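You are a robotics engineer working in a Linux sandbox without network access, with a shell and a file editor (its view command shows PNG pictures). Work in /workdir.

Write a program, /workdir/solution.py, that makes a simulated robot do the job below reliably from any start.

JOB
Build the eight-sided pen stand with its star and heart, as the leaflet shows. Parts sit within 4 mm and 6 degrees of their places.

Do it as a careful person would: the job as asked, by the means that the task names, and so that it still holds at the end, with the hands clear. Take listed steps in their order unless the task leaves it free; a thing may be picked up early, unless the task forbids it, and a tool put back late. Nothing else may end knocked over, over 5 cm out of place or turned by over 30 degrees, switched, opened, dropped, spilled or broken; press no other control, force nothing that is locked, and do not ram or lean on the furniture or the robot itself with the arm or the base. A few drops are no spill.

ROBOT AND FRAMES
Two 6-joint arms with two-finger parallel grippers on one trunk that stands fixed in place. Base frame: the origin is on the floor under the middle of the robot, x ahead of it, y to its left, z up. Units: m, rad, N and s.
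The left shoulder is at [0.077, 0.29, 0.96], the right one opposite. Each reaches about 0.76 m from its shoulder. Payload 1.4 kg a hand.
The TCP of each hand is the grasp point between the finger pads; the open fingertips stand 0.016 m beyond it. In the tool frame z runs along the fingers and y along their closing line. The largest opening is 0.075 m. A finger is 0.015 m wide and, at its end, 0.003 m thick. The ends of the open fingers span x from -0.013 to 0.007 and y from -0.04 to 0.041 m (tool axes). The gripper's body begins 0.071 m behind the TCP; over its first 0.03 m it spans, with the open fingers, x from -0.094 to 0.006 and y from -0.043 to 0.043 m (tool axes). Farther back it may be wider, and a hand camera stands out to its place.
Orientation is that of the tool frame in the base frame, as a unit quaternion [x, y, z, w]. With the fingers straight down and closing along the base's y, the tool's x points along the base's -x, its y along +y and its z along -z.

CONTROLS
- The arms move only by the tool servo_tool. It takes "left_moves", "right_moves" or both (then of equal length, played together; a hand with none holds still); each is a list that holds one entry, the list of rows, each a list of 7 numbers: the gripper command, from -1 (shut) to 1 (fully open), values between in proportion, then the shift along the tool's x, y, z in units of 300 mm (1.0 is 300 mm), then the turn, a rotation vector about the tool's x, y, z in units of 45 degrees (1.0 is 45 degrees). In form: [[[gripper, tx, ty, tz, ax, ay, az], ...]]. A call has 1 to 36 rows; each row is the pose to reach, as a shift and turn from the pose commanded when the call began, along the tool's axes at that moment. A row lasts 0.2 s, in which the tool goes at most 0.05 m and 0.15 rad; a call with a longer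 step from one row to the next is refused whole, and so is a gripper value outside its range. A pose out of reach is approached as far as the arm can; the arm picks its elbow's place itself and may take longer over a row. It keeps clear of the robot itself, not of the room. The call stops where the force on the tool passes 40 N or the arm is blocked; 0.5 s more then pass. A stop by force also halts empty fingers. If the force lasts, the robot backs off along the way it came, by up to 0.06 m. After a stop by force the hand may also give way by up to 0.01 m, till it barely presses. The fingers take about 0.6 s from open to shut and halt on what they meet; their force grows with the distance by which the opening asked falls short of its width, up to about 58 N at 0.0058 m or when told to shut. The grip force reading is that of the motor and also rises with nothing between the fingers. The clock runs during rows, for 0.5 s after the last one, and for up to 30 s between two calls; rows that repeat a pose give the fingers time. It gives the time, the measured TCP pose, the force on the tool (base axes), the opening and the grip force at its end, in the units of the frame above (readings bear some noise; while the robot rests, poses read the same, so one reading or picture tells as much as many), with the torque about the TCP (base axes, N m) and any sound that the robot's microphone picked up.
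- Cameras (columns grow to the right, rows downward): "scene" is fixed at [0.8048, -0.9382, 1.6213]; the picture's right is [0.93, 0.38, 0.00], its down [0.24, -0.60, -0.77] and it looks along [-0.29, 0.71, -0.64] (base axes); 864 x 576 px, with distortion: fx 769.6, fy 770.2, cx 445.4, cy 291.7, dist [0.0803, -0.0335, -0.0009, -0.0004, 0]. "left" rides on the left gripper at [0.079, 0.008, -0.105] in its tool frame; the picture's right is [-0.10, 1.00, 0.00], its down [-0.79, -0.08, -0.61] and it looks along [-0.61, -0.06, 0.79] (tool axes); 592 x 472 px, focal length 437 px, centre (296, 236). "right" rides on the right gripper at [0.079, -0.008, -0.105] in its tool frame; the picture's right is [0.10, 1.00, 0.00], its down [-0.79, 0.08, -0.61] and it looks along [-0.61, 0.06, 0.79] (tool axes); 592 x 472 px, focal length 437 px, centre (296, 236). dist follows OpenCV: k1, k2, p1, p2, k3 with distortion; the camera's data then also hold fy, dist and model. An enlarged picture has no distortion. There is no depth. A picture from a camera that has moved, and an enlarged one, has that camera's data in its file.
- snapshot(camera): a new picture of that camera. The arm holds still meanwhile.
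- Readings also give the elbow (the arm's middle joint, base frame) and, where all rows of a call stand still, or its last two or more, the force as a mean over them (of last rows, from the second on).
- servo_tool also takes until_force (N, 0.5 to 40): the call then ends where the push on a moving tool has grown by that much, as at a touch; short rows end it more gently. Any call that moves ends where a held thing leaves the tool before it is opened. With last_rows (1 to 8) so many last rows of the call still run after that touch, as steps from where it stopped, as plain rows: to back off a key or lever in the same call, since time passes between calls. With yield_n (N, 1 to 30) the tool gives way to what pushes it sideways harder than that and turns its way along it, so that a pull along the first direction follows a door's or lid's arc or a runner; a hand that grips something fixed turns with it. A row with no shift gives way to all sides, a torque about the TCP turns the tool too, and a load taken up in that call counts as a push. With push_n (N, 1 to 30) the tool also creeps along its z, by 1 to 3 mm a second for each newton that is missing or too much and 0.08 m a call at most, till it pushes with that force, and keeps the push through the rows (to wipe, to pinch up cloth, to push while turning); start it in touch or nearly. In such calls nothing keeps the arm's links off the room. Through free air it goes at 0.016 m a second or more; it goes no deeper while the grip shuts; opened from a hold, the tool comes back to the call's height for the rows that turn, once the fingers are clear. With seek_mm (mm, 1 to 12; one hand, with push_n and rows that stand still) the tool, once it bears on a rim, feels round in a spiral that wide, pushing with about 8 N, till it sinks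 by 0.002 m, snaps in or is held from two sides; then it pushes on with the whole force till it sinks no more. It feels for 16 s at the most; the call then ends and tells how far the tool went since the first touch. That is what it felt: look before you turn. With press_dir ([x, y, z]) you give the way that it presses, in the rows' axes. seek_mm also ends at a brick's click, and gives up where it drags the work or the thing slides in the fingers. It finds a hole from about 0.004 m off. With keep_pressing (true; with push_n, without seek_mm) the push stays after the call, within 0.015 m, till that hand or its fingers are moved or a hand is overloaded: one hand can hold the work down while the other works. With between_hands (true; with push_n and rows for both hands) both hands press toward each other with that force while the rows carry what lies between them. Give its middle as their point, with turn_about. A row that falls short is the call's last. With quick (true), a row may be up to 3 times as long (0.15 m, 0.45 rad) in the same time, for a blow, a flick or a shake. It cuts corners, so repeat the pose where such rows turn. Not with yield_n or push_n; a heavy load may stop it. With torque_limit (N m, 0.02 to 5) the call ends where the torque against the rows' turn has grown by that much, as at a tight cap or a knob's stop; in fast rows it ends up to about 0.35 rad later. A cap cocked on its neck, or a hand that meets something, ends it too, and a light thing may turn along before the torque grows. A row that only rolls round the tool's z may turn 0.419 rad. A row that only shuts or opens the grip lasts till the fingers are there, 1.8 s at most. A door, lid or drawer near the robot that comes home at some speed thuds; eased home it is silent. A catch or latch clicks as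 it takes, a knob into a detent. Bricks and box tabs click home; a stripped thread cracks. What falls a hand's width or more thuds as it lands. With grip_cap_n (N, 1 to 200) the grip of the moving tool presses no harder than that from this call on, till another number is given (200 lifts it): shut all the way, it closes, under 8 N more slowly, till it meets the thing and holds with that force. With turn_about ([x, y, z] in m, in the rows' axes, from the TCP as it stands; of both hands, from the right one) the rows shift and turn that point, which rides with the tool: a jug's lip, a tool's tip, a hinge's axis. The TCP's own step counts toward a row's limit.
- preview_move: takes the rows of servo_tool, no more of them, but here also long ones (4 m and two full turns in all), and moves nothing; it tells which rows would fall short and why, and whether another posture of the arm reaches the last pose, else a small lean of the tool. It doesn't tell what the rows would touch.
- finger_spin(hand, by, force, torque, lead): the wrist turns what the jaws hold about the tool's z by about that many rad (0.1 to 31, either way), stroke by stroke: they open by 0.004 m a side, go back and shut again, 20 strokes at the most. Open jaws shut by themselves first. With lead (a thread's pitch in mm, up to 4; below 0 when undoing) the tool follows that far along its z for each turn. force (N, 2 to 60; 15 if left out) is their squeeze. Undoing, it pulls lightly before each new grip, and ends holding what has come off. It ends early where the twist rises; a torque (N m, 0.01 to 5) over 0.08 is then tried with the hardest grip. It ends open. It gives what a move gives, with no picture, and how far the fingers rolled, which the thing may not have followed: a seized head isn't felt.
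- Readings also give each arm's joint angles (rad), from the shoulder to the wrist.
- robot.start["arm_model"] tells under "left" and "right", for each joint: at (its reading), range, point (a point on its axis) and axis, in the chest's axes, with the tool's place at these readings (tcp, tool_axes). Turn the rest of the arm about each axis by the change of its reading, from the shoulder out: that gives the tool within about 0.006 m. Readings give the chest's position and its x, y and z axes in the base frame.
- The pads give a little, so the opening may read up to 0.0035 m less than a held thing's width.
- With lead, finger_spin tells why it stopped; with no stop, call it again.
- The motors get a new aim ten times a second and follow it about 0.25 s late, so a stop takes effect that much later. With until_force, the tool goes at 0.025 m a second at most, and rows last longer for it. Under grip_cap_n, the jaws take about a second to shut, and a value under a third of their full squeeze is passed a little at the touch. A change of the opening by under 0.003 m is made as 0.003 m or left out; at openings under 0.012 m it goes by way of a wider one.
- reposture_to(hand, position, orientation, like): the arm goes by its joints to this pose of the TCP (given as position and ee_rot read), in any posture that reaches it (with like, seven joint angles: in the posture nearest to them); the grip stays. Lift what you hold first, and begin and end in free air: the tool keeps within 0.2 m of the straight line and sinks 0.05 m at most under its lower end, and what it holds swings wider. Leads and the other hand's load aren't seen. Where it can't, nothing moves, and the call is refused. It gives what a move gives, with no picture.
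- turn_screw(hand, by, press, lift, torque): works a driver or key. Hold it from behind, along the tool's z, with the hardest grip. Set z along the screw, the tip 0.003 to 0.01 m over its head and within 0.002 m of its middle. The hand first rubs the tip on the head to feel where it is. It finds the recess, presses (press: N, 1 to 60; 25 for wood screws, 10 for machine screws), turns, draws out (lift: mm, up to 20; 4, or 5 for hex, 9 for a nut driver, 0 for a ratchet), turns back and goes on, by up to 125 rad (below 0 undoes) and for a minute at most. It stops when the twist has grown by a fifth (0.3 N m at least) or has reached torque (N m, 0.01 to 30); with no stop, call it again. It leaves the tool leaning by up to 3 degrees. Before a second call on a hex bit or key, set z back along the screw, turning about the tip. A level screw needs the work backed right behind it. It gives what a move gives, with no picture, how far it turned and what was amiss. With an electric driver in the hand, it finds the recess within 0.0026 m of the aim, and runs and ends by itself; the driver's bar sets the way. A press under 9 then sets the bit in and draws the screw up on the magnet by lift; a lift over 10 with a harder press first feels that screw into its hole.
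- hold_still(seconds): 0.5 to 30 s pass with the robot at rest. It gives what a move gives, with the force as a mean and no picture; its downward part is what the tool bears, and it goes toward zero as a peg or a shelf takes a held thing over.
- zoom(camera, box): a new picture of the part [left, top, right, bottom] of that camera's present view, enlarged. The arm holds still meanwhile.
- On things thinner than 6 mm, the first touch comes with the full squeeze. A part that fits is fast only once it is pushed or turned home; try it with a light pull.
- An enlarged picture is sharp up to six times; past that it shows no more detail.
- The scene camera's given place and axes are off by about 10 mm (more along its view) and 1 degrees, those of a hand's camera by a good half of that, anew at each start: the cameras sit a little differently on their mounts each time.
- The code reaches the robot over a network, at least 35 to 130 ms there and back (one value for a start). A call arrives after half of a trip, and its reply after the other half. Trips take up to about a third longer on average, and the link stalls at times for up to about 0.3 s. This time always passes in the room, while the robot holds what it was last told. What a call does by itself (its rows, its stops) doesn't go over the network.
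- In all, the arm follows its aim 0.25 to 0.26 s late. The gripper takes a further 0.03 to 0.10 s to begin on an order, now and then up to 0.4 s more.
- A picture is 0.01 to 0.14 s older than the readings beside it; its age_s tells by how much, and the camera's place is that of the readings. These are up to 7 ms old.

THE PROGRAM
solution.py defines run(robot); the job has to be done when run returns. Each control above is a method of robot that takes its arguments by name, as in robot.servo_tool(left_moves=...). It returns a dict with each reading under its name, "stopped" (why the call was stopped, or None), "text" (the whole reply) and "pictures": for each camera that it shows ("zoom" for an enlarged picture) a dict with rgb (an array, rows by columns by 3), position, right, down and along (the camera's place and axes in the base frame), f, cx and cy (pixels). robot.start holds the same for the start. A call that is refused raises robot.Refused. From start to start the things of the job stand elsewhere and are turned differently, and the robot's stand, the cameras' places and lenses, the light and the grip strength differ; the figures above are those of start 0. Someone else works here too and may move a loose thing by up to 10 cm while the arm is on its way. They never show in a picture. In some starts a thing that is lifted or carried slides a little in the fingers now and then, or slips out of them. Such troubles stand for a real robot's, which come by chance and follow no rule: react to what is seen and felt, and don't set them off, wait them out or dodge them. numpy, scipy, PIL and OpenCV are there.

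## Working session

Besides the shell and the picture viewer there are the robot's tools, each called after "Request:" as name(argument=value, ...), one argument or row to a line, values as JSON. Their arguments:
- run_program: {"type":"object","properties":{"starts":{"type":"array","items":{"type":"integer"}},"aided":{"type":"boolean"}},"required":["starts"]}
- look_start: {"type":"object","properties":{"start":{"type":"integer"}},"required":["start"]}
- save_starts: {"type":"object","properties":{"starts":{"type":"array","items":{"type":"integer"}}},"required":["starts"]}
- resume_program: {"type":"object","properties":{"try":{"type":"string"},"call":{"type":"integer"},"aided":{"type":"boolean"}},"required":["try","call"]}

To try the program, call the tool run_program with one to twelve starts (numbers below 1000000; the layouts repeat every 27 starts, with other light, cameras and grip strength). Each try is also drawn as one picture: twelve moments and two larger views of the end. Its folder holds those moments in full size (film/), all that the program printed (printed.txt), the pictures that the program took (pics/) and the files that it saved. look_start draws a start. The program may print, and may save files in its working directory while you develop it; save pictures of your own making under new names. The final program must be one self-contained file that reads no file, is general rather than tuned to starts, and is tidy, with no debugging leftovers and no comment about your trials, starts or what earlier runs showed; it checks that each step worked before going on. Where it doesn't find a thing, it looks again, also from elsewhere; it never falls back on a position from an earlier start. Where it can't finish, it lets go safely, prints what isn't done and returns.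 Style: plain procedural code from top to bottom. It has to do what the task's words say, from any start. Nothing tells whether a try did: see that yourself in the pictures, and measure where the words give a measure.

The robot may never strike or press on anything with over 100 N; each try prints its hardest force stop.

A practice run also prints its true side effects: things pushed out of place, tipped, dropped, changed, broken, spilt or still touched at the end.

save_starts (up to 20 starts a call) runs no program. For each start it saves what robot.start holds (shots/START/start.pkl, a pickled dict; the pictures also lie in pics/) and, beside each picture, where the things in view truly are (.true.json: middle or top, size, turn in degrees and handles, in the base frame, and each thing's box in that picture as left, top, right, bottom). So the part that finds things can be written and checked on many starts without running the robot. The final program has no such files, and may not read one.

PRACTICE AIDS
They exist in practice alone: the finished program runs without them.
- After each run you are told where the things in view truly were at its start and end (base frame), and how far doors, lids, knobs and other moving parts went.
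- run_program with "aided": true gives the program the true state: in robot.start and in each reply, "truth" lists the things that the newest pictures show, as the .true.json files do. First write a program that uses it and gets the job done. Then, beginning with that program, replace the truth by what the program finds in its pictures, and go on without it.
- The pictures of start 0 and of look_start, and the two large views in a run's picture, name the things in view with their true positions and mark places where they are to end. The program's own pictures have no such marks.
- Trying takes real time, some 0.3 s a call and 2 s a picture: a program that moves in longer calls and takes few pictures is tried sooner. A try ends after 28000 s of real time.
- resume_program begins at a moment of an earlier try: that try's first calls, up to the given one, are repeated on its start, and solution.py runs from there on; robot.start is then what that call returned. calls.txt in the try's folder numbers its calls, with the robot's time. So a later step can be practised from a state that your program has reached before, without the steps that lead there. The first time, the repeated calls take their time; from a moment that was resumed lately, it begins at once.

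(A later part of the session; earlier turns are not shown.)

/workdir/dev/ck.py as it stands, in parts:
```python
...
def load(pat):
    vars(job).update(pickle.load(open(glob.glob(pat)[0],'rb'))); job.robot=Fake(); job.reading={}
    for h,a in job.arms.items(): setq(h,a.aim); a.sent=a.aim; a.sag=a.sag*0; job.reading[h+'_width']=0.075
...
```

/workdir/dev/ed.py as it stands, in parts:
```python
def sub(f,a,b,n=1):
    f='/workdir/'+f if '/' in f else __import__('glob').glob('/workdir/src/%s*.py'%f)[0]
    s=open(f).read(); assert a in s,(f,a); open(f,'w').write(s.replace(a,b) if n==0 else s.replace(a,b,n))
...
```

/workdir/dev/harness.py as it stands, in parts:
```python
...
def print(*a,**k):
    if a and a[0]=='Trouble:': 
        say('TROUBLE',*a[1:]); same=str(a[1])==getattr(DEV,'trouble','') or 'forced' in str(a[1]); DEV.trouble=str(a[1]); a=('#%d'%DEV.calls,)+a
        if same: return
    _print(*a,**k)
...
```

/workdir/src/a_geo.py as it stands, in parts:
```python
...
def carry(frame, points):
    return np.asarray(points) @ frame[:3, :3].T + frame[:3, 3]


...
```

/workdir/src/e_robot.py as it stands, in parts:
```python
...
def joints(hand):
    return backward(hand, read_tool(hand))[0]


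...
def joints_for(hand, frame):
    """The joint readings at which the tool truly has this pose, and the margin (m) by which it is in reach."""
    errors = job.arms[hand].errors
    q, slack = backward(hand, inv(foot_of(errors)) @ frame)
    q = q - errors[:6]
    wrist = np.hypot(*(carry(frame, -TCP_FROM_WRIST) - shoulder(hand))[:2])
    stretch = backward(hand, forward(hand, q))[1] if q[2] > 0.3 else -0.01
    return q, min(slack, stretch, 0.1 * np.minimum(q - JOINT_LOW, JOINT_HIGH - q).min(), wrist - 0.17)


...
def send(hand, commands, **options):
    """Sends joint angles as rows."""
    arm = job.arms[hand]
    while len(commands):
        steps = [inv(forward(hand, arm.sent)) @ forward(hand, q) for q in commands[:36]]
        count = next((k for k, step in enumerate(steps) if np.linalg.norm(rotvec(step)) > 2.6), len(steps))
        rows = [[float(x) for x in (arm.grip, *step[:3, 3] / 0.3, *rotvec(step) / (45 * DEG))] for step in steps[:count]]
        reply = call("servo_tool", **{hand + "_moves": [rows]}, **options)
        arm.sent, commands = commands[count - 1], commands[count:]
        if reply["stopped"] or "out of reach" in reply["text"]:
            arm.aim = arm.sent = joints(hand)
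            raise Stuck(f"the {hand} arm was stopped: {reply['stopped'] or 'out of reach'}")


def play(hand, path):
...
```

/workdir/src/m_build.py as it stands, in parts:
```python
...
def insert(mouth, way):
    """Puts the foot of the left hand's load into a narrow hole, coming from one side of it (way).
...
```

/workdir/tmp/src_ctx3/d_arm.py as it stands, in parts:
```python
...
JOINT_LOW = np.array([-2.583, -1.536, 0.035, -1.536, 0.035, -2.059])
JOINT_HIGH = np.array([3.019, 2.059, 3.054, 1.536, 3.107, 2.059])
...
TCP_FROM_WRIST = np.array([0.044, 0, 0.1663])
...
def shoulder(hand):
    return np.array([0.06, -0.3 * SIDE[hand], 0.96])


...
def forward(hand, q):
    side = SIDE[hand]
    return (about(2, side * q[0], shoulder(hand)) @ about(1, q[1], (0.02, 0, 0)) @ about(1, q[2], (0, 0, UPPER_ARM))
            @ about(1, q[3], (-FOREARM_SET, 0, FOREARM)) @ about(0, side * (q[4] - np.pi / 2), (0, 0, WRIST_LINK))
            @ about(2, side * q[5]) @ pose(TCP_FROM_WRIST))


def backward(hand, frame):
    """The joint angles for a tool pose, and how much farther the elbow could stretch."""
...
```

```bash
cd /workdir && ls runs/038_start111/film runs/038_start111/pics | head -50; cat tmp/mm.py; python3 - <<'E'
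import pickle
d=pickle.load(open('runs/038_start114/log.pkl','rb'))
print(type(d), len(d))
print(type(d[0]) if isinstance(d,list) else list(d)[:10])
E
```

```text
runs/038_start111/film:
00_0s.png
01_19s.png
02_30s.png
03_50s.png
04_63s.png
05_80s.png
06_96s.png
07_110s.png
08_127s.png
09_152s.png
10_171s.png
11_189s.png

runs/038_start111/pics:
000_left.json
000_left.png
000_right.json
000_right.png
000_scene.json
000_scene.png
004_zoom.json
004_zoom.png
005_zoom.json
005_zoom.png
007_zoom.json
007_zoom.png
008_zoom.json
008_zoom.png
009_zoom.json
009_zoom.png
010_zoom.json
010_zoom.png
011_zoom.json
011_zoom.png
012_zoom.json
012_zoom.png
013_zoom.json
013_zoom.png
014_zoom.json
014_zoom.png
017_zoom.json
017_zoom.png
019_zoom.json
019_zoom.png
022_zoom.json
022_zoom.png
024_zoom.json
024_zoom.png
027_zoom.json
import sys,cv2,glob
sys.path.insert(0,'dev'); from pics import zooms; from mont import montage
ims=[];labs=[]
for a in sys.argv[3:]:
    d,r=a.split(':'); Z=zooms('runs/'+d); lo,hi=(map(int,r.split('-')) if '-' in r else (int(r),int(r)))
    for c in Z:
        if lo<=c<=hi: ims.append(cv2.imread(Z[c])); labs.append(d[-2:]+':%d'%c)
montage(ims,int(sys.argv[1]),float(sys.argv[2]),labels=labs)
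<class 'list'> 189
<class 'dict'>
```

```bash
cd /workdir && python3 tmp/mm.py 3 0.6 038_start111:59-75 && python3 - <<'E'
import pickle
d=pickle.load(open('runs/038_start114/log.pkl','rb'))
print(list(d[0]))
import numpy as np
for e in d:
    t=str(e.get('text',''))
    if 'out of reach' in t: print(t[:500].replace('\n',' | ')); print('--')
E
```

```text
['n', 'hand', 'by', 'aim', 'sag', 'sent', 'q', 'q0', 'path', 'F', 'load']
```

View /workdir/tmp/m.png

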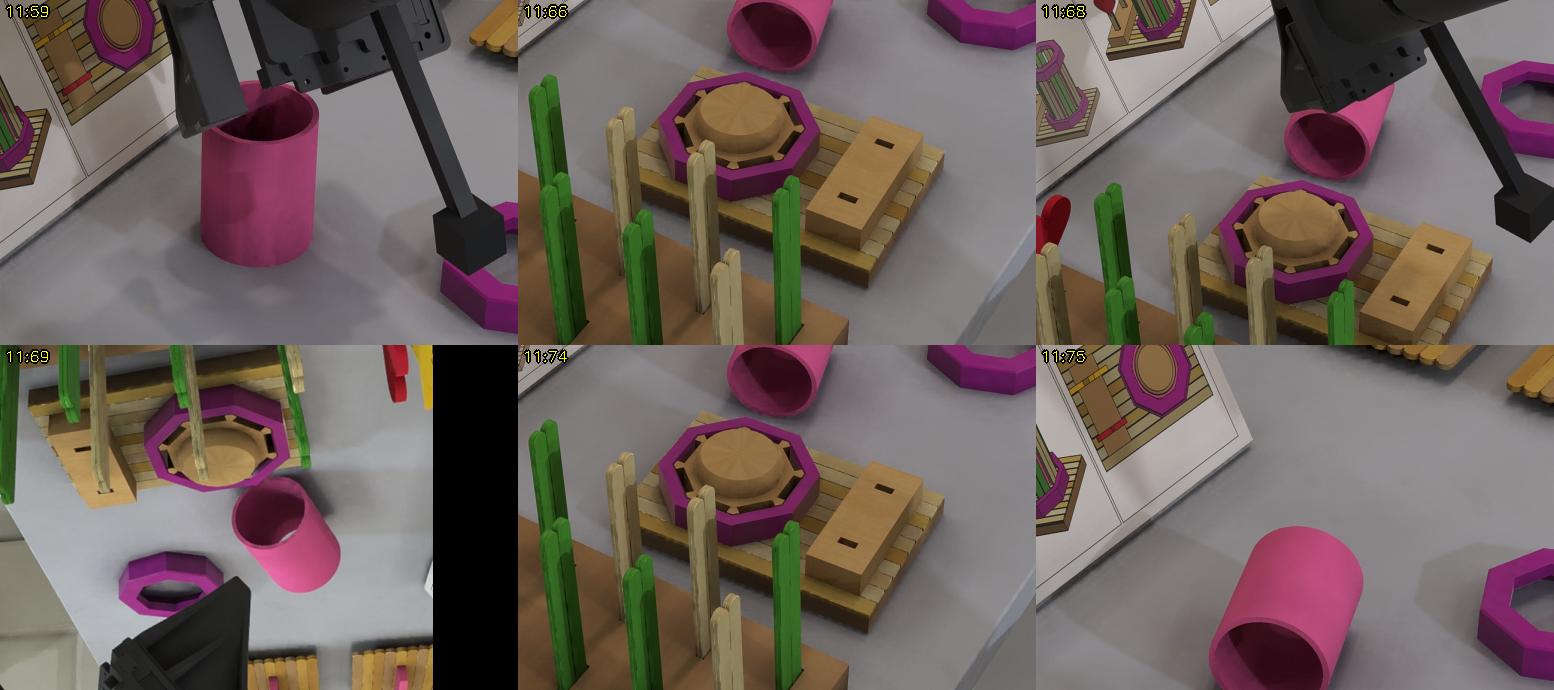

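```bash
cd /workdir && python3 - <<'E'
import pickle,numpy as np
np.set_printoptions(precision=2,suppress=True,linewidth=200)
d=pickle.load(open('runs/038_start114/log.pkl','rb'))
for e in d:
    if e['n'] in (222,224,225,226,227,228,286,287,288,289,290): print(e['n'],e['hand'],e['by'],'q0',e['q0'],'q',e['q'],'sent',e['sent'],len(e['path']))
E
sed -n 60,140p dev/harness.py | cut -c1-260
```

```text
224 left ['fetch', 'take_up', 'g', 'pass_over', 'grip'] q0 [ 0.27 -0.19  1.89  1.16  1.41 -0.64] q [ 0.27 -0.19  1.88  1.17  1.41 -0.64] sent [ 0.27 -0.2   1.88  1.17  1.4  -0.64] 4
225 left ['g', 'pass_over', 'travel', 'play', 'play'] q0 [ 0.27 -0.19  1.88  1.17  1.41 -0.64] q [ 1.71 -0.07  2.08  0.85  2.5  -0.7 ] sent [ 1.71 -0.07  2.08  0.85  2.5  -0.7 ] 31
226 left ['regroup', 'park', 'travel', 'play', 'play'] q0 [ 1.71 -0.07  2.08  0.85  2.5  -0.7 ] q [ 0.3  -0.19  1.86  1.17  1.44 -0.63] sent [ 0.27 -0.2   1.86  1.17  1.4  -0.63] 21
227 left ['attempt', 'g', 'regroup', 'park', 'grip'] q0 [ 0.3  -0.19  1.86  1.17  1.44 -0.63] q [ 0.3  -0.19  1.86  1.17  1.43 -0.63] sent [ 0.27 -0.2   1.86  1.17  1.4  -0.63] 4
228 right ['regroup', 'park', 'travel', 'play', 'play'] q0 [0.43 0.11 1.96 0.54 0.97 0.47] q [-0.31 -0.16  1.92  1.28  1.34 -1.18] sent [-0.28 -0.13  1.78  1.37  1.35 -1.15] 15
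286 left ['fetch', 'take_up', 'g', 'pass_over', 'grip'] q0 [ 0.28 -0.21  1.87  1.16  1.41 -0.64] q [ 0.28 -0.21  1.87  1.16  1.41 -0.64] sent [ 0.27 -0.2   1.86  1.17  1.4  -0.63] 4
287 left ['g', 'pass_over', 'travel', 'play', 'play'] q0 [ 0.28 -0.21  1.87  1.16  1.41 -0.64] q [ 1.67  0.08  1.98  0.62  2.53 -0.94] sent [ 1.67  0.08  1.98  0.62  2.53 -0.94] 28
288 left ['regroup', 'park', 'travel', 'play', 'play'] q0 [ 1.67  0.08  1.98  0.62  2.53 -0.94] q [ 1.67  0.08  1.98  0.62  2.53 -0.95] sent [ 1.67  0.08  1.98  0.62  2.53 -0.95] 31
289 left ['regroup', 'park', 'travel', 'play', 'play'] q0 [ 1.67  0.08  1.98  0.62  2.53 -0.95] q [ 1.67  0.08  1.98  0.62  2.53 -0.95] sent [ 1.67  0.08  1.98  0.62  2.53 -0.95] 31
290 left ['regroup', 'park', 'travel', 'play', 'play'] q0 [ 1.67  0.08  1.98  0.62  2.53 -0.95] q [ 1.67  0.08  1.98  0.62  2.53 -0.95] sent [ 1.67  0.08  1.98  0.62  2.53 -0.95] 31
def true_error(kind,F):
    base=[t for t in DEV.truth if t['name']=='pen stand base']; same=[t for t in DEV.truth if t['name']==NAMES[kind]]
    if not base or not same: return None
    B=pose(base[0]['centre'])@turn(z=base[0]['yaw']*DEG)@shift(0.026,0,-base[0]['size'][2]/2)
    mid=carry(F,(0,0,np.ptp(points_of([(kind,np.eye(4))],1)[:,2])/2))
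    return min((carry(job.poses['base']@inv(B),t['centre']) for t in same),key=lambda p:np.linalg.norm(p-mid)),mid
def best_fit(*a,**k):
    keep=DEV.shares[-2:]; first=_fit(a[0],a[1],a[2],reaches_for(2.5*a[3]),a[4],a[5]); r=_best_fit(*a,**k); DEV.shares=keep+[r[1]]
    kind,F=a[1][0]; e=true_error(kind,r[0]@F); DEV.err=(F[:3,:3].T@(e[1]-e[0])/MM) if e else None
    DEV.dump.append(dict(n=DEV.calls,step=DEV.step,views=[(v['n'],v['name'],v['camera'].copy()) for v in a[0]],args=a[1:],true=e and e[0],result=r))
    if r[1]!=first[1]: say('    restart %.2f -> %.2f'%(first[1],r[1]),pstr(inv(first[0]@F)@r[0]@F))
    return r
def _ml(r,b,hand,doubt,**k):
    r={True:'',False:'HIDDEN'}.get(r,r)
    a=job.arms[hand]; T=tool(hand)
    say('  measure',r or '',np.array(DEV.shares[-3:])*100,'change',pstr(inv(T@b[0])@load_pose(hand)),'err',DEV.err,'at',pstr(inv(target(hand,getattr(DEV,'seat',np.eye(4))))@load_pose(hand)))
    if DEV.pics or r:
        for v in DEV.views[-2:]: show('m',v,[(job.kinds[a.load],load_pose(hand))]+things_of(['base']),things_of(standing('base')))
around('measure_load',lambda hand,doubt,**k:(job.arms[hand].hold.copy(),job.poses['base'].copy()),_ml)
def _me(r,b,hand,name,frame,doubt,*a):
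    if name==job.arms[hand].load and job.arms[hand].grip==-1: return
    say('  confirm',name,np.array(DEV.shares[-3:])*100,pstr(inv(frame)@r) if isinstance(r,np.ndarray) else r,'err',DEV.err)
    if not isinstance(r,np.ndarray) or DEV.shares[-1]<0.5:
        for v in DEV.views[-2:]: show('c',v,[(job.kinds[name],r if isinstance(r,np.ndarray) else frame)],things_of(standing(name)))
around('measure',None,_me)
def _rf(r,b,name,*a):
    say('  refit',name,r,'%.2f'%DEV.shares[-1],pstr(inv(b)@job.poses[name]))
    if not r or DEV.shares[-1]<0.6: show('refit',DEV.views[-1],things_of(group_of(name)),things_of(standing(*group_of(name))))
around('refit',lambda name,*a:job.poses[name].copy(),_rf)
around('find',None,lambda r,b,name,*a:say('  find',name,r))
around('pinch',None,lambda r,b,hand,name,grasp,*a:say('  pinch',name,r or '','tilt %.0f off %.0f'%(np.arccos(-grasp[2,2])/DEG,wrap(heading_of(grasp)-bearing(hand,grasp[:3,3]))/DEG),'width',opening(hand),pstr(inv(grasp)@tool(hand))))
around('insert',lambda m,o:setattr(DEV,'seat',m))
around('lower_onto',lambda m,o:setattr(DEV,'seat',m))
around('offset_from',None,lambda r,b,hand,seat:say('    offset',r,'F',force(hand)))
around('set_aside',lambda n,p:say('ASIDE',n))
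around('slide_base',lambda c,p:say('SLIDE',c[0],len(p)),lambda r,b,c,p:say('  slid',pstr(inv(p[-1])@job.poses['base'])))
around('sight',None,lambda r,b,*a:say('  sight',r,'%.2f'%DEV.shares[-1]))
around('stave_outside',None,lambda r,b,*a:say('  outside',r))
def _ff(r,b,name):
    F=job.poses[name]; same=[t for t in DEV.truth if t['name']==NAMES[job.kinds[name]]]; mid=carry(F,(0,0,middle_of(job.kinds[name])))
    t=min(same,key=lambda t:np.linalg.norm(t['centre']-mid)) if same else None
    say('  fallen',name,r,mid*1000,F[:3,2]*100,'up %.2f'%F[2,1],t and (t['centre'],t['yaw'],t['tilt']))
    if r:
        for v in DEV.views[-3:]: show('f',v,things_of([name]),things_of(standing(name)))
around('find_fallen',None,_ff)
around('take_by_edges',None,lambda r,b,hand,name,grasp,hold,wide:say('  edges',hand,r or '','tilt %.0f'%(np.arccos(-grasp[2,2])/DEG),'width',opening(hand),pstr(inv(hold))))
around('lay_down',None,lambda r,b,hand:say('  laid',hand,r or ''))
around('pass_over',None,lambda r,b,name,R,L:say('  passed',r or '',opening('left'),joints_for('right',R),joints_for('left',L)))
around('regroup',lambda:say('REGROUP'))
_print=print
def print(*a,**k):
    if a and a[0]=='Trouble:': 
        say('TROUBLE',*a[1:]); same=str(a[1])==getattr(DEV,'trouble','') or 'forced' in str(a[1]); DEV.trouble=str(a[1]); a=('#%d'%DEV.calls,)+a
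        if same: return
    _print(*a,**k)
DEV.log=[]
def _sd(r,b,hand,c,**o):
    a=job.arms[hand]; DEV.log.append(dict(n=DEV.calls,hand=hand,by=[f.name for f in traceback.extract_stack()][-7:-2],aim=a.aim.copy(),sag=a.sag.copy(),sent=a.sent.copy(),q=joints(hand),q0=b,path=np.array(c),F=force(hand),load=a.load))
around('send',lambda hand,c,**o:joints(hand),_sd)
def tell_truth():
    T=DEV.truth
    base=[t for t in T if t['name']=='pen stand base']
    if not base: return
    B=pose(base[0]['centre'])@turn(z=base[0]['yaw']*DEG)@shift(0.026,0,-base[0]['size'][2]/2)
    out=[]
    for t in T:
        p=carry(inv(B),t['centre'])*1000
        if t is not base[0] and np.hypot(*p[:2])<90: out.append('%s r%.0f a%.0f z%.0f t%d'%(t['name'].split()[0][:2]+t['name'].split()[-1][:2],np.hypot(*p[:2]),np.arctan2(p[1],p[0])/DEG,(t['foot_top_z'][0]-TABLE)*1000,t['tilt']))
    DEV.last_truth=', '.join(out); say('TRUTH',DEV.last_truth)
def verdict():
    if not DEV.truth: return ''
    bad=[]; items=DEV.last_truth.split(', ')
    for it in items:
        n,r,a,z,t=it.split(); r,a,z,t=(float(x[1:]) for x in (r,a,z,t)); p=r*np.array([np.cos(a*DEG),np.sin(a*DEG)])
        want,zz={'cali':((0,0),30),'eiri':((0,0),117),'cast':((-78,24),14),'cahe':((-78,-24),14)}.get(n,(None,14))
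        if want is None: b=round((a-45*(n=='grst'))/90)*90+45*(n=='grst'); want=31.5*np.array([np.cos(b*DEG),np.sin(b*DEG)])
        if np.linalg.norm(p-want)>2.5 or abs(z-zz)>1 or t>2: bad.append(it)
    return '%d parts; off: %s'%(len(items),bad)
def run(robot):
    first=0
    if FROM: restore(robot,FROM); first=int(FROM.split('_')[-1][1:-4])
```

```bash
cd /workdir && cat src/j_base.py src/g_look.py src/g_room.py
```

```text
# ---------------------------------------------------------------- sliding and turning the base
# The left hand sets staves whose faces lie along its arm, so the base is turned for each pair of pockets.
# A turn of the base is told by the direction of its block, counted from the left arm's direction.

PLATE = prism(box(-104, 52, -52, 52), 6, 6.1, 0)["points"][:-4:12]
RADIUS = dict(liner=28 * MM, rim=43 * MM)
BLOCK_TURNS = (0, -90, -45, -135)


def plate_points(frames):
    return np.vstack([carry(frame, PLATE) for frame in frames])


def work_pose(block, across=None):
    """The base's pose beside the holder for a turn of it."""
    for along in np.arange(0.135, 0.2, 0.005):
        ring = carry(job.poses["holder"], (along, job.across if across is None else across, 0))
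        frame = about(2, bearing("left", ring) + (block + 180) * DEG, ring)
        if gaps_to(plate_points([frame]), things_of(["holder"])).min() > 0.01:
            break
    return frame


def work_sweep(across=None):
    return [work_pose(block, across) for block in range(0, -136, -15)]


def choose_work_place():
    """Picks the place along the holder at which the base has most room to turn."""
    job.across = max(np.arange(-0.08, 0.05, 0.01), key=lambda across: min(
        room_at(plate_points(work_sweep(across))).min(), 0.035) - 0.1 * abs(across + 0.03))
    job.focus = work_pose(-90)[:3, 3]


def loose_parts():
    return [name for name in standing() if name in RADIUS and name not in job.stands_in]


def in_the_way(name, path):
    centre = job.poses[name][None, :3, 3] + 6 * MM * UP
    gaps = np.linalg.norm(plate_points(path) - centre, axis=1).reshape(len(path), -1).min(1) - RADIUS[name]
    return gaps.min() < min(0.012, gaps[0] - 2 * MM)


def base_routes(goal):
    """Ways for the base to slide to a goal, turning either way round about some place."""
    start = job.poses["base"]
    swing = wrap(yaw_of(goal) - yaw_of(start))
    first, last = start[:3, 3], goal[:3, 3]
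    grid = [carry(job.poses["holder"], (x, y, 0)) for x in np.arange(0.14, 0.33, 0.03) for y in np.arange(-0.11, 0.08, 0.03)]
    for via in [(first + last) / 2, first, last] + grid:
        for angle in (swing, swing - np.copysign(2 * np.pi, swing)):
            for share in (0.5, 0):
                stops = np.array([(*first, 0), (*via, share * angle), (*via, (1 - share) * angle), (*last, angle)])
                lengths = np.r_[0, np.cumsum(np.linalg.norm(np.diff(stops, axis=0) * (1, 1, 1, 0.1), axis=1) + 1e-6)]
                marks = np.linspace(0, lengths[-1], int(lengths[-1] / 0.008) + 3)
                rows = np.array([np.interp(marks, lengths, column) for column in stops.T]).T
                yield lengths[-1], [about(2, yaw_of(start) + row[3], row[:3]) for row in rows]


def plan_slide(goal):
    """The base's poses on the shortest way that is clear of the holder and the table's limits, and of loose parts if it can."""
    def cost(route):
        length, path = route
        points = plate_points(path)
        gaps = np.minimum(room_at(points) - 5 * MM, gaps_to(points, things_of(["holder"]))).reshape(len(path), -1).min(1)
        farthest = max(np.hypot(*(frame[:3, 3] - shoulder("right"))[:2]) for frame in path[1:])
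        return (length + 60 * max(min(0.008, gaps[0]) - gaps.min(), 0) + 20 * max(farthest - 0.69, 0)
                + 0.3 * sum(in_the_way(name, path) for name in loose_parts()))
    return min(base_routes(goal), key=cost)[1]


def set_aside(name, path):
    """Puts a loose part on a free spot, away from these poses of the base and from the hand that slides it."""
    arm = job.arms["right"]

    def suits(spot):
        if arm.load:
            return in_reach("right", [tool_for("right", facing("right", name, arm.hold, spot))])
        return choose_grasp("right", name, spot) is not None

    spots = np.array([(x, y, TABLE) for x in np.arange(0.2, 0.8, 0.015) for y in np.arange(-0.55, 0.3, 0.015)])
    obstacles = [("base", frame) for frame in path[::2]] + things_of(standing(name))
    distance = np.linalg.norm((spots - shoulder("right"))[:, :2], axis=1)
    margins = [room_at(spots) - RADIUS[name], gaps_to(spots + 6 * MM * UP, obstacles) - RADIUS[name] - 0.01, 0.69 - distance, distance - 0.42,
               carry(inv(job.poses["holder"]), spots)[:, 0]]
    if name == "liner":
        wrists = [frame[:3, 3] - 0.11 * turn(z=bearing("right", frame[:3, 3]))[:3, 0] for frame in path]
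        margins.append(cKDTree(wrists).query(spots)[0] - 0.07)
    margin = np.min(margins, 0)
    merit = np.minimum(margin, 0.025) - 0.04 * np.linalg.norm(spots - job.poses[name][:3, 3], axis=1) - 0.1 * np.maximum(distance - 0.62, 0)
    choices = [pose(spots[k]) for k in np.argsort(-merit) if margin[k] > 0][:60:3]
    spot = next(filter(suits, choices), None)
    if spot is None:
        raise Stuck(f"there is no place in reach for the {name}")
    pick("right", [name], spot)
    spot = facing("right", name, arm.hold, spot)
    travel("right", raised("right", tool_for("right", spot), 0.04, 0))
    step_through("right", tool_for("right", lifted(spot, 0.02)), tool_for("right", lifted(spot, -1.5 * MM)))
    let_go("right", GRIPS[name][0] * MM, spot)
    park("right")
    locate(name)


def base_grasps():
    """Ways to hold the base: by a stave that stands in it, else by its boss. Each as (thing, tool pose, width, opening, force)."""
    staves = [name for name in group_of("base") if name in STAVES]
    for name in staves:
        frame = job.poses[name]
        for quarter in range(4):
            heading, width = yaw_of(frame) + quarter * 90 * DEG, (0.003, 0.019)[quarter % 2]
            if abs(wrap(heading - bearing("right", frame[:3, 3]))) < 80 * DEG:
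                for tilt in (35, 45, 55):
                    yield name, pad_pose(carry(frame, (0, 0, 0.107)), heading, tilt * DEG), width, width + 0.02, 200
    if group_of("base") == ["base"]:
        boss = carry(job.poses["base"], (0, 0, 0.046))
        for tilt in range(35, 61, 5):
            for swing in sorted(range(-60, 61, 15), key=abs):
                yield "base", pad_pose(boss, bearing("right", boss) + swing * DEG, tilt * DEG), 0.047, FULL_OPENING, 200


def plan_stroke(path):
    """The grasp with which the right hand gets the base farthest along the path, and how many poses that is."""
    best, best_merit = (None, 0), 0
    for choice in base_grasps():
        name, grasp, _, wide, _ = choice
        tools = [frame @ inv(path[0]) @ grasp for frame in path]
        count = next((k for k, frame in enumerate(tools) if not in_reach("right", [frame, lifted(frame, 0.03)])), len(path))
        gap = clearances("right", [grasp], wide, [name])[0]
        if count + 1 <= best_merit or count < 2 or gap < 1 * MM:
            continue
        count = int(np.cumprod(clearances("right", tools[:count], wide, group_of("base")) > 8 * MM).sum())
        merit = count + min(gap, 0.006) / 0.01
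        if count > 1 and merit > best_merit:
            best, best_merit = (choice, count), merit
    return best


def slide_base(choice, path):
    """Takes hold of the base, slides it along these poses and lets go where it has got to."""
    name, grasp, width, wide, force = choice
    pinch("right", name, grasp, wide, width, force)
    relative = inv(job.poses["base"]) @ tool("right")
    job.arms["right"].aim = joints("right")
    play("right", [joints_for("right", lifted(frame @ relative, 1.5 * MM))[0] for frame in path + path[-1:]])
    displace(group_of("base"), path[-1] @ inv(job.poses["base"]))
    if name != "base" and refit("base", 0.02):
        step_through("right", job.poses["base"] @ relative)
    here = tool("right")
    grip("right", min(wide, width + 0.014) if name != "base" else wide)
    step_through("right", lifted(here, 0.02), raised("right", here, 0.05, 0), pace=0.006)


def bring_base(block):
    """Gets the base to its place beside the holder, turned as asked, with no loose part where it has to turn."""
    for _ in range(7):
        locate("base")
        goal = work_pose(block)
        far, turned = gap_between(job.poses["base"], goal)
        if far < 0.015 and turned < 7 * DEG:
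            return
        park("left")
        for name in loose_parts():
            locate(name)
        path = plan_slide(goal)
        choice, count = plan_stroke(path)
        blocking = [name for name in loose_parts() if in_the_way(name, path) or (name == "liner" and count < min(len(path), 5))]
        if job.arms["right"].load or blocking:
            set_aside(job.arms["right"].load or blocking[0], path + work_sweep())
        elif choice is None:
            raise Stuck("the right hand gets no hold on the base")
        else:
            slide_base(choice, path[:count])
            park("right")
    raise Stuck("the base does not get to its place")


# ---------------------------------------------------------------- looking, and learning the arms' errors

FINGERTIPS = np.array([(4.5, -39.5, 16), (4.5, 40.5, 16)]) * MM
CLEAR_RAY = np.array([-np.sin(21 * DEG), 0, np.cos(21 * DEG)])
LEVEL = [0.02, 0.02, 1e-6, 1e-5, 1e-5, 10 * DEG]
KEY_COLOUR = dict(holder=WOOD, base=MAGENTA, rim=MAGENTA, liner=PINK, plain=PALE, green=GREEN, star=YELLOW, heart=RED)
PERIOD = dict(holder=2 * np.pi, base=2 * np.pi, rim=45 * DEG, liner=1 * DEG, plain=np.pi, green=np.pi, star=np.pi, heart=np.pi)


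def camera_pose(camera):
    if camera == "scene":
        return job.scene_camera
    arm = job.arms[camera]
    return tool(camera) @ true_mount(arm.mount, arm.errors)


def look(camera, points=None, margin=0.0):
    """A view of these points with a margin (m) round them, or of all that the camera sees."""
    whole = dict(job.lenses[camera], camera=camera_pose(camera))
    low, high = np.zeros(2), whole["size"].astype(float)
    if points is not None:
        pixels = np.clip(project(whole, points), low, high)
        pad = 6 + margin * whole["f"] / np.linalg.norm(np.mean(points, 0) - whole["camera"][:3, 3])
        half = high * np.clip(((np.ptp(pixels, axis=0) + 2 * pad) / high).max(), 1 / 6, 1) / 2
        middle = np.clip((pixels.min(0) + pixels.max(0)) / 2, half, high - half)
        low, high = middle - half, middle + half
    reply = call("zoom", camera=camera, box=[int(round(x)) for x in (*low, *high)])
    return dict(make_view(reply["pictures"]["zoom"], whole["white"]), camera=camera_pose(camera))


def view_pose(hand, target, heading, tilt, distance):
    """A tool pose from which the hand's camera sees the target clear of the fingers."""
    frame = hand_pose(target, heading, tilt)
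    return frame @ pose(-job.arms[hand].mount[:3, 3] - distance * CLEAR_RAY)


def calibrate(hand):
    """Fits the arm's errors to where its camera was seen to be, and to where it sees its own fingertips."""
    arm = job.arms[hand]

    def misfits(errors):
        mount = true_mount(arm.mount, errors)
        found = [errors / ERROR_SPREAD]
        for q, camera, point in arm.sightings:
            slip = true_tool(hand, q, errors) @ mount @ inv(camera)
            found += [(carry(slip, point) - point) / MM, rotvec(slip) / (0.4 * DEG)]
        if arm.tips is not None:
            seen = carry(inv(mount), FINGERTIPS)
            found.append((seen[:, :2] / seen[:, 2:] - arm.tips).ravel() / 0.002)
        return np.concatenate(found)

    arm.errors = least_squares(misfits, arm.errors, x_scale=ERROR_SPREAD, loss="soft_l1", f_scale=2.0, max_nfev=8).x


def find_fingertips(hand, view):
    """Where the open fingers end in the hand's own picture, as directions; None if they don't stand out."""
    own = dict(view, camera=true_mount(job.arms[hand].mount, job.arms[hand].errors))
    _, patches = cv2.connectedComponents((view["classes"] == DARK).astype(np.uint8))
    tips = []
    for tip in FINGERTIPS:
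        column, row = project(own, tip + (-10 * MM, 0.2 * tip[1], -40 * MM)).astype(int)
        rows, columns = np.nonzero((patches == patches[row, column]) & (patches > 0))
        near = np.abs(columns - project(own, tip)[0]) < 50
        if not near.any():
            return None
        top = near & (rows <= rows[near].min() + 1)
        tips.append((columns[top].mean(), rows[near].min()))
        if np.ptp(columns[top]) > 12 or np.linalg.norm(tips[-1] - project(own, tip)) > 60:
            return None
    return (np.array(tips) - view["centre"]) / view["f"]


def sight(hand, view, names, doubt):
    """Learns from a hand's view of things whose places are known. Gives whether they matched."""
    things = things_of(names)
    if aim_camera(view, things, things_of(standing(*names)), doubt) < 0.4:
        return False
    points = points_of(things)
    point = points[within(view, project(view, points))].mean(0)
    arm = job.arms[hand]
    arm.sightings = arm.sightings[:6] + arm.sightings[6:][-12:] + [(joints(hand), view["camera"], point)]
    calibrate(hand)
    return True


def learn_arm(hand, names):
    """Views the things from several sides to learn the arm's errors."""
    arm = job.arms[hand]
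    target = np.mean([job.poses[name][:3, 3] for name in names[:2]], 0) + 0.04 * UP
    tips = []
    for swing, tilt, distance in ((0, 10, 0.33), (50, 15, 0.33), (25, 30, 0.36), (-25, 25, 0.36), (-55, 5, 0.33), (0, 25, 0.31)):
        goals = [view_pose(hand, target, bearing(hand, target) + swing * DEG, (tilt + more) * DEG, distance) for more in (0, 10, -10, 20, -20)]
        goals = [goal for goal in goals if joints_for(hand, goal)[1] > 0.01 and clearances(hand, [goal], FULL_OPENING)[0] > 0.045]
        if not goals:
            continue
        travel(hand, goals[0])
        view = look(hand)
        tips += [found for found in [find_fingertips(hand, view)] if found is not None]
        arm.tips = np.median(tips, 0) if tips else None
        sight(hand, view, names, 0.03 if arm.sightings else 0.06)
    if len(arm.sightings) < 3 or arm.tips is None:
        raise Stuck(f"the {hand} camera does not make out the parts")


def displace(names, motion):
    for name in names:
        job.poses[name] = motion @ job.poses[name]


def refit(name, doubt, spread=LEVEL):
    """Measures a thing on the table, and what stands in it, near its last known place. Gives whether it is there."""
    names = group_of(name)
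    things, others = things_of(names), things_of(standing(*names))
    view = look("scene", points_of(things), doubt + 0.01)
    step = slide_level(view, things, others, doubt)[0] if doubt > 4 * MM else np.eye(4)
    things = moved(step, things)
    if name == "base":
        things, others = things[:1], others + things[1:]
    motion, share = fit([view], things, others, reaches_for(min(doubt, 0.015)), spread)
    if share > 0.5:
        displace(names, motion @ step)
    return share > 0.5


def outlooks():
    """Gives each camera as it stands, then the left one from above the work, if that hand is free."""
    yield from job.lenses
    target = job.focus + (0.06, 0.03, 0)
    goals = [view_pose("left", target, bearing("left", target), tilt * DEG, 0.35) for tilt in range(0, 41, 5)]
    goals = [goal for goal in goals if in_reach("left", [goal]) and clearances("left", [goal], FULL_OPENING)[0] > 0.045]
    if goals and not job.arms["left"].load:
        travel("left", goals[0])
        yield "left"


def find(name, spread=LEVEL):
    """Searches for a thing, and what stands in it, from one outlook after another. Gives whether it is found."""
    names = group_of(name)
    before = {member: job.poses[member] for member in names}
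    for camera in outlooks():
        for guess in search(look(camera), things_of(names), things_of(standing(*names)), KEY_COLOUR[name], PERIOD[name])[:3]:
            displace(names, guess)
            if refit(name, 0.015 if camera == "scene" else 0.04, spread):
                return True
            job.poses.update(before)
    return False


def locate(name):
    """Makes sure of where a thing on the table is."""
    if not refit(name, 0.02) and not find(name):
        raise Stuck(f"the {name} is not to be seen")


# ---------------------------------------------------------------- the free part of the table

CELL = 4 * MM
MAP_CORNER, MAP_SIZE = np.array([0.0, -0.7]), (275, 300)


def map_table(view, things):
    """For each cell of the table's level, how far it lies from all that is neither bare table nor one of the things."""
    cells = MAP_CORNER + CELL * np.moveaxis(np.indices(MAP_SIZE), 0, -1)
    pixels = project(view, np.dstack([cells, np.full(MAP_SIZE, TABLE)])).astype(np.float32)
    shade = cv2.GaussianBlur(np.log(view["rgb"] + 0.05), (0, 0), 1.0)
    change = np.sqrt(sum(cv2.Sobel(shade, -1, *way, scale=1 / 8) ** 2 for way in ((1, 0), (0, 1)))).max(2)
    border = cv2.dilate(((change > 0.02) | (view["classes"] != OTHER)).astype(np.uint8), np.ones((3, 3)))
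    plain = (cv2.remap(border, pixels[..., 0], pixels[..., 1], cv2.INTER_NEAREST) == 0) & within(view, pixels)
    _, patches = cv2.connectedComponents(cv2.morphologyEx(plain.astype(np.uint8), cv2.MORPH_OPEN, np.ones((3, 3))), connectivity=4)
    covered = (trace(view, pixels.reshape(-1, 2), things)[2] >= 0).reshape(MAP_SIZE).astype(np.uint8)
    spanned = np.zeros(MAP_SIZE, np.uint8)
    cv2.fillConvexPoly(spanned, cv2.convexHull(((hull_points(things)[:, :2] - MAP_CORNER) / CELL).astype(np.int32)[:, ::-1].copy()), 1)
    bare = np.isin(patches, patches[(spanned > 0) & (patches > 0)])
    free = cv2.morphologyEx((bare | (covered > 0) | (spanned > 0)).astype(np.uint8), cv2.MORPH_CLOSE, np.ones((7, 7)))
    return cv2.distanceTransform(free, cv2.DIST_L2, 5) * CELL


def room_at(points):
    cells = np.clip(np.rint((np.asarray(points)[..., :2] - MAP_CORNER) / CELL).astype(int), 0, np.array(MAP_SIZE) - 1)
    return job.room[cells[..., 0], cells[..., 1]]
```

```bash
cd /workdir && cat > tmp/wr.py <<'E'
import pickle,glob,numpy as np
exec(''.join(open(f).read() for f in sorted(glob.glob('src/[a-y]_*.py'))))
for r in ('033','036','037','038'):
    for f in sorted(glob.glob('runs/%s_*/log.pkl'%r)):
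        d=pickle.load(open(f,'rb')); m={}
        for e in d:
            key='pass' if any('pass' in b for b in e['by']) else 'nom'
            w=min(np.hypot(*carry(forward(e['hand'],q),-TCP_FROM_WRIST)[:2]) for q in list(e['path'][::3])+[e['q']])
            m[key,e['hand']]=min(m.get((key,e['hand']),9),w)
        print(f.split('/')[1],{k[0]+k[1][0]:round(v,3) for k,v in m.items()})
E
python3 tmp/wr.py; cp solution.py tmp/keep.py; cat > solution.py <<'E'
def run(robot):
    print(robot.start['text'][:900])
    for k in range(3):
        r=robot.snapshot(camera='scene'); print(r['right_width'] if 'right_width' in r else '', [ (t['centre'],t['tilt']) for t in r['truth'] if 'liner' in t['name']] if isinstance(r['truth'],list) else r['truth'])
        robot.zoom(camera='scene',box=[330,150,630,350])
        r=robot.hold_still(seconds=0.5); print(r['right_width'])
E
```

```text
033_start44 {'nomr': np.float64(0.375), 'noml': np.float64(0.278)}
033_start45 {'nomr': np.float64(0.359), 'noml': np.float64(0.305)}
033_start46 {'nomr': np.float64(0.297), 'noml': np.float64(0.249)}
033_start54 {'nomr': np.float64(0.283), 'noml': np.float64(0.253)}
033_start55 {'nomr': np.float64(0.377), 'noml': np.float64(0.285)}
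033_start56 {'nomr': np.float64(0.384), 'noml': np.float64(0.292)}
033_start57 {'nomr': np.float64(0.377), 'noml': np.float64(0.287)}
033_start58 {'nomr': np.float64(0.318), 'noml': np.float64(0.354)}
033_start60 {'nomr': np.float64(0.337), 'noml': np.float64(0.291)}
033_start63 {'nomr': np.float64(0.425), 'noml': np.float64(0.348)}
033_start66 {'nomr': np.float64(0.264), 'noml': np.float64(0.229)}
036_start82 {'nomr': np.float64(0.318), 'noml': np.float64(0.157), 'passr': np.float64(0.388), 'passl': np.float64(0.115)}
036_start84 {'nomr': np.float64(0.372), 'noml': np.float64(0.29)}
036_start86 {'nomr': np.float64(0.376), 'noml': np.float64(0.16), 'passr': np.float64(0.374), 'passl': np.float64(0.072)}
036_start90 {'nomr': np.float64(0.318), 'noml': np.float64(0.142), 'passr': np.float64(0.421), 'passl': np.float64(0.053)}
036_start93 {'nomr': np.float64(0.261), 'noml': np.float64(0.178), 'passr': np.float64(0.41), 'passl': np.float64(0.127)}
036_start96 {'nomr': np.float64(0.377), 'noml': np.float64(0.315)}
037_start81 {'nomr': np.float64(0.282), 'noml': np.float64(0.115), 'passr': np.float64(0.376), 'passl': np.float64(0.04)}
037_start83 {'nomr': np.float64(0.391), 'noml': np.float64(0.29)}
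037_start85 {'nomr': np.float64(0.318), 'noml': np.float64(0.159), 'passr': np.float64(0.409), 'passl': np.float64(0.069)}
037_start88 {'nomr': np.float64(0.277), 'noml': np.float64(0.18), 'passr': np.float64(0.395), 'passl': np.float64(0.124)}
037_start91 {'nomr': np.float64(0.318), 'noml': np.float64(0.152), 'passr': np.float64(0.415), 'passl': np.float64(0.073)}
037_start95 {'nomr': np.float64(0.318), 'noml': np.float64(0.33)}
038_start108 {'nomr': np.float64(0.284), 'noml': np.float64(0.151), 'passr': np.float64(0.392), 'passl': np.float64(0.061)}
038_start114 {'nomr': np.float64(0.334), 'noml': np.float64(0.026), 'passr': np.float64(0.393), 'passl': np.float64(0.023)}
038_start117 {'nomr': np.float64(0.377), 'noml': np.float64(0.349)}
038_start120 {'nomr': np.float64(0.264), 'noml': np.float64(0.175), 'passr': np.float64(0.415), 'passl': np.float64(0.118)}
038_start123 {'nomr': np.float64(0.288), 'noml': np.float64(0.326), 'passr': np.float64(0.443), 'passl': np.float64(0.392)}
```

Request:
resume_program(
  try="038_start111",
  call=63,
  aided=true,
)

```text
start 111: the program ran to its end; ended at 123 s after 9 calls; force stops 0; side effects: none; picture: runs/039_start111/film.png
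truly, at the start (base frame, m): pen stand base middle [0.534, -0.014, 0.76], turned 27.0 degrees; card liner middle [0.685, -0.081, 0.776], turned 29.0 degrees; eight-sided rim middle [0.618, -0.198, 0.749], turned 109.0 degrees; card star middle [0.459, 0.18, 0.814], turned -44.0 degrees; card heart middle [0.501, 0.137, 0.784], turned -44.0 degrees; plain stave middle [0.33, 0.042, 0.803], turned -44.0 degrees; green stave middle [0.362, 0.075, 0.803], turned -44.0 degrees; plain stave middle [0.401, 0.038, 0.803], turned -44.0 degrees; green stave middle [0.369, 0.005, 0.803], turned -44.0 degrees; plain stave middle [0.432, 0.071, 0.803], turned -44.0 degrees; green stave middle [0.394, 0.109, 0.803], turned -44.0 degrees; plain stave middle [0.426, 0.142, 0.803], turned -44.0 degrees; green stave middle [0.464, 0.104, 0.803], turned -44.0 degrees; stave holder middle [0.411, 0.088, 0.75], turned -44.0 degrees; pen stand leaflet middle [0.739, 0.132, 0.873], turned -49.0 degrees
truly, at the end (base frame, m): pen stand base middle [0.496, -0.025, 0.76], turned 49.0 degrees; card liner middle [0.619, -0.06, 0.768], turned 62.0 degrees; eight-sided rim middle [0.618, -0.198, 0.749], turned 109.0 degrees; card star middle [0.459, 0.18, 0.814], turned -44.0 degrees; card heart middle [0.501, 0.137, 0.784], turned -44.0 degrees; plain stave middle [0.33, 0.042, 0.803], turned -44.0 degrees; green stave middle [0.362, 0.075, 0.803], turned -44.0 degrees; plain stave middle [0.401, 0.038, 0.803], turned -44.0 degrees; green stave middle [0.369, 0.005, 0.803], turned -44.0 degrees; plain stave middle [0.432, 0.071, 0.803], turned -44.0 degrees; green stave middle [0.394, 0.109, 0.803], turned -44.0 degrees; plain stave middle [0.426, 0.142, 0.803], turned -44.0 degrees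; green stave middle [0.464, 0.104, 0.803], turned -44.0 degrees; stave holder middle [0.411, 0.088, 0.75], turned -44.0 degrees; pen stand leaflet middle [0.739, 0.132, 0.873], turned -49.0 degrees
clock: 119.3
left_position: [0.2888, 0.2458, 1.0001]
left_ee_rot: [0.396, 0.908, -0.073, 0.113]
left_ft_force: [1.4, 0.1, 0.9]
left_torque: [0.02, -0.06, 0.05]
left_width: 0.075
left_grasp_force: 0.0
left_joint angles: [0.204, -0.18, 0.0, 1.894, 1.234, 1.382, -0.6]
left_elbow: [0.033, 0.3061, 1.2201]
right_position: [0.51, -0.0068, 0.8668]
right_ee_rot: [-0.243, 0.871, 0.117, 0.411]
right_ft_force: [1.2, 0.6, 1.1]
right_torque: [0.02, 0.02, -0.03]
right_width: 0.0329
right_grasp_force: 0.0
right_joint angles: [0.583, 0.571, 0.0, 1.777, -0.087, 1.597, 0.026]
right_elbow: [0.196, -0.2101, 1.182]
right joints allow a turn about the tool's z of: [2.094, -2.094]
chest position: [-0.0001, -0.0002, 0.9599]
chest axes: [[1.0, 0.0, 0.0], [0.0, 1.0, 0.0], [0.0, 0.0, 1.0]]
stopped in row 8 (right hand): the held thing left the tool; the commanded pose is now the measured one
 [([0.619, -0.06, 0.768], 90)]
0.0149
 [([0.619, -0.06, 0.768], 90)]
0.0
 [([0.619, -0.06, 0.768], 90)]
0.0
```

```bash
cd /workdir && cat dev/ed.py && cat > tmp/e1.py <<'E'
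import sys; sys.path.insert(0,'dev')
from ed import *
sub('e_','''    wrist = np.hypot(*(carry(frame, -TCP_FROM_WRIST) - shoulder(hand))[:2])
    stretch = backward(hand, forward(hand, q))[1] if q[2] > 0.3 else -0.01
    return q, min(slack, stretch, 0.1 * np.minimum(q - JOINT_LOW, JOINT_HIGH - q).min(), wrist - 0.17)
''','''    wrist = carry(frame, -TCP_FROM_WRIST)[:2]
    off_body = min(np.hypot(*(wrist - shoulder(hand)[:2])) - 0.17, np.hypot(*wrist) - 0.1)
    stretch = backward(hand, forward(hand, q))[1] if q[2] > 0.3 else -0.01
    return q, min(slack, stretch, 0.1 * np.minimum(q - JOINT_LOW, JOINT_HIGH - q).min(), off_body)
''')
sub('e_','''            arm.aim = arm.sent = joints(hand)
            raise''','''            arm.aim = arm.sent = joints(hand)
            if "left the tool" in reply["text"]:
                arm.load = None
            raise''')
E
python3 tmp/e1.py; cat dev/dry.py | head -60; ls tmp/*.py | tr '\n' ' '
```

```text
def sub(f,a,b,n=1):
    f='/workdir/'+f if '/' in f else __import__('glob').glob('/workdir/src/%s*.py'%f)[0]
    s=open(f).read(); assert a in s,(f,a); open(f,'w').write(s.replace(a,b) if n==0 else s.replace(a,b,n))
def cut(f,a,b,new):
    f='/workdir/'+f if '/' in f else __import__('glob').glob('/workdir/src/%s*.py'%f)[0]
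    s=open(f).read(); i=s.index(a); j=s.index(b,i+1) if b else len(s); open(f,'w').write(s[:i]+new+s[j:])
# dry run of the planning on saved layouts, with ideal arms and no vision
exec(open('dev/lib.py').read())
class Fake:
    class Refused(Exception): pass
NOTE=[]; CNT=[0,0]
def setq(hand,q):
    T=forward(hand,q); job.reading[hand+'_position']=T[:3,3]; job.reading[hand+'_ee_rot']=Rotation.from_matrix(T[:3,:3]).as_quat()
def send(hand,commands,**o):
    a=job.arms[hand]; CNT[0]+=1+len(commands)//37; CNT[1]+=len(commands)
    prev=a.sent
    for q in commands:
        f,t=gap_between(forward(hand,prev),forward(hand,q))
        if f>.05 or t>.15: NOTE.append('LONG %.3f %.2f'%(f,t))
        if q[2]<0.27 or (q<JOINT_LOW).any() or (q>JOINT_HIGH).any(): 
            import traceback; m='LIMIT(%s %s)'%([f.name for f in traceback.extract_stack()][-4:-2],np.flatnonzero((q<JOINT_LOW)|(q>JOINT_HIGH)))
            if m not in NOTE: NOTE.append(m)
        prev=q
    a.sent=commands[-1]; setq(hand,a.sent)
LAG=LAG*0
def grip(hand,width,force=200,rows=4):
    CNT[0]+=1
    job.reading[hand+'_width']=width if width else W[0]; job.arms[hand].grip=2*width/FULL_OPENING-1; return opening(hand)
W=[0]; _pinch=pinch
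def pinch(hand,name,grasp,wide,width,force):
    W[0]=width; NOTE.append('%s:%d/%d'%(name.replace('stave ','s')[:4],round(np.arccos(-grasp[2,2])/DEG),round(wrap(heading_of(grasp)-bearing(hand,grasp[:3,3]))/DEG))+('e' if width==0.019 else '')); _pinch(hand,name,grasp,wide,width,force)
def refit(*a,**k): return True
def measure(hand,name,frame,*a): return frame
def stave_outside(r): return False
_sa=set_aside
def set_aside(name,path): NOTE.append('ASIDE'); _sa(name,path)
_sb=slide_base
PATHS=[]
def slide_base(c,path): PATHS.append(path); _sb(c,path)
ims=[]
for s in map(int,sys.argv[1:]) if sys.argv[1:] else range(20):
    t0=time.time(); NOTE.clear(); PATHS.clear(); CNT[:]=[0,0]
    tr=truth_of(s); TT=true_things(tr); T=dict(TT); H=T['holder']
    st=pickle.load(open(f'shots/{s}/start.pkl','rb')); pic=st['pictures']['scene']
    r=Fake(); r.start=st; begin(r)
    v=make_view(pic,white_of(pic['rgb'])); aim_camera(v,TT,[],0.05); aim_camera(v,TT,[],0.01); job.room=map_table(v,TT)
    names=['holder','star','heart']+STAVES
    for n,(k,F) in zip(names,full_holder(H)):
        job.poses[n]=F; job.kinds[n]=k if k!='stave' else min((t for t in TT if t[0] in('plain','green')),key=lambda t:np.linalg.norm(t[1][:3,3]-F[:3,3]))[0]
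    job.stands_in={n:'holder' for n in names[1:]}
    for n in('liner','base','rim'): job.kinds[n]=n; job.poses[n]=T[n]
    choose_work_place(); park('right'); park('left'); rimpos=None
    try:
        for aim,step,args in STEPS[1:]:
            if args[:1]==('rim',): rimpos=job.poses['rim']
            if args[:1]==('liner',): linpos=job.poses['liner']
            step(*args); NOTE.append('|')
    except Stuck as e: NOTE.append('STUCK '+str(e))
    print(s,'y%.0f'%(job.across*1000),' '.join(NOTE).replace(' | ','|'),CNT,'%.0fs'%(time.time()-t0),flush=True)
    X,Y=np.meshgrid(np.arange(-120,640,2),np.arange(260,-300,-2)); P=carry(H,np.stack([X,Y,0*X],-1)*MM)
    U=project(v,P).astype(np.float32); im=cv2.remap(pic['rgb'][...,::-1],U[...,0],U[...,1],cv2.INTER_LINEAR).copy()
    px=lambda p:((carry(inv(H),p)[...,:2]/MM-(-120,260))/(2,-2)).astype(np.int32)
    for i,path in enumerate(PATHS):
        for F in path[::3]+path[-1:]: cv2.polylines(im,[px(carry(F,np.c_[box(-104,52,-52,52),[0]*4]*MM))],True,[(255,0,0),(0,150,0),(0,0,255),(0,0,0)][i%4],1)
    if rimpos is not None: cv2.circle(im,tuple(px(rimpos[:3,3])),21,(200,0,200),2); cv2.circle(im,tuple(px(linpos[:3,3])),14,(0,200,255),2)
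    ims.append(im)
tmp/a.py tmp/b.py tmp/c.py tmp/col.py tmp/drop.py tmp/drops.py tmp/e.py tmp/e1.py tmp/f.py tmp/force_drop.py tmp/fr.py tmp/keep.py tmp/mm.py tmp/o.py tmp/rect.py tmp/t.py tmp/t1.py tmp/t2.py tmp/t3.py tmp/t4.py tmp/t5.py tmp/t6.py tmp/wr.py tmp/x1.py tmp/x2.py 
```

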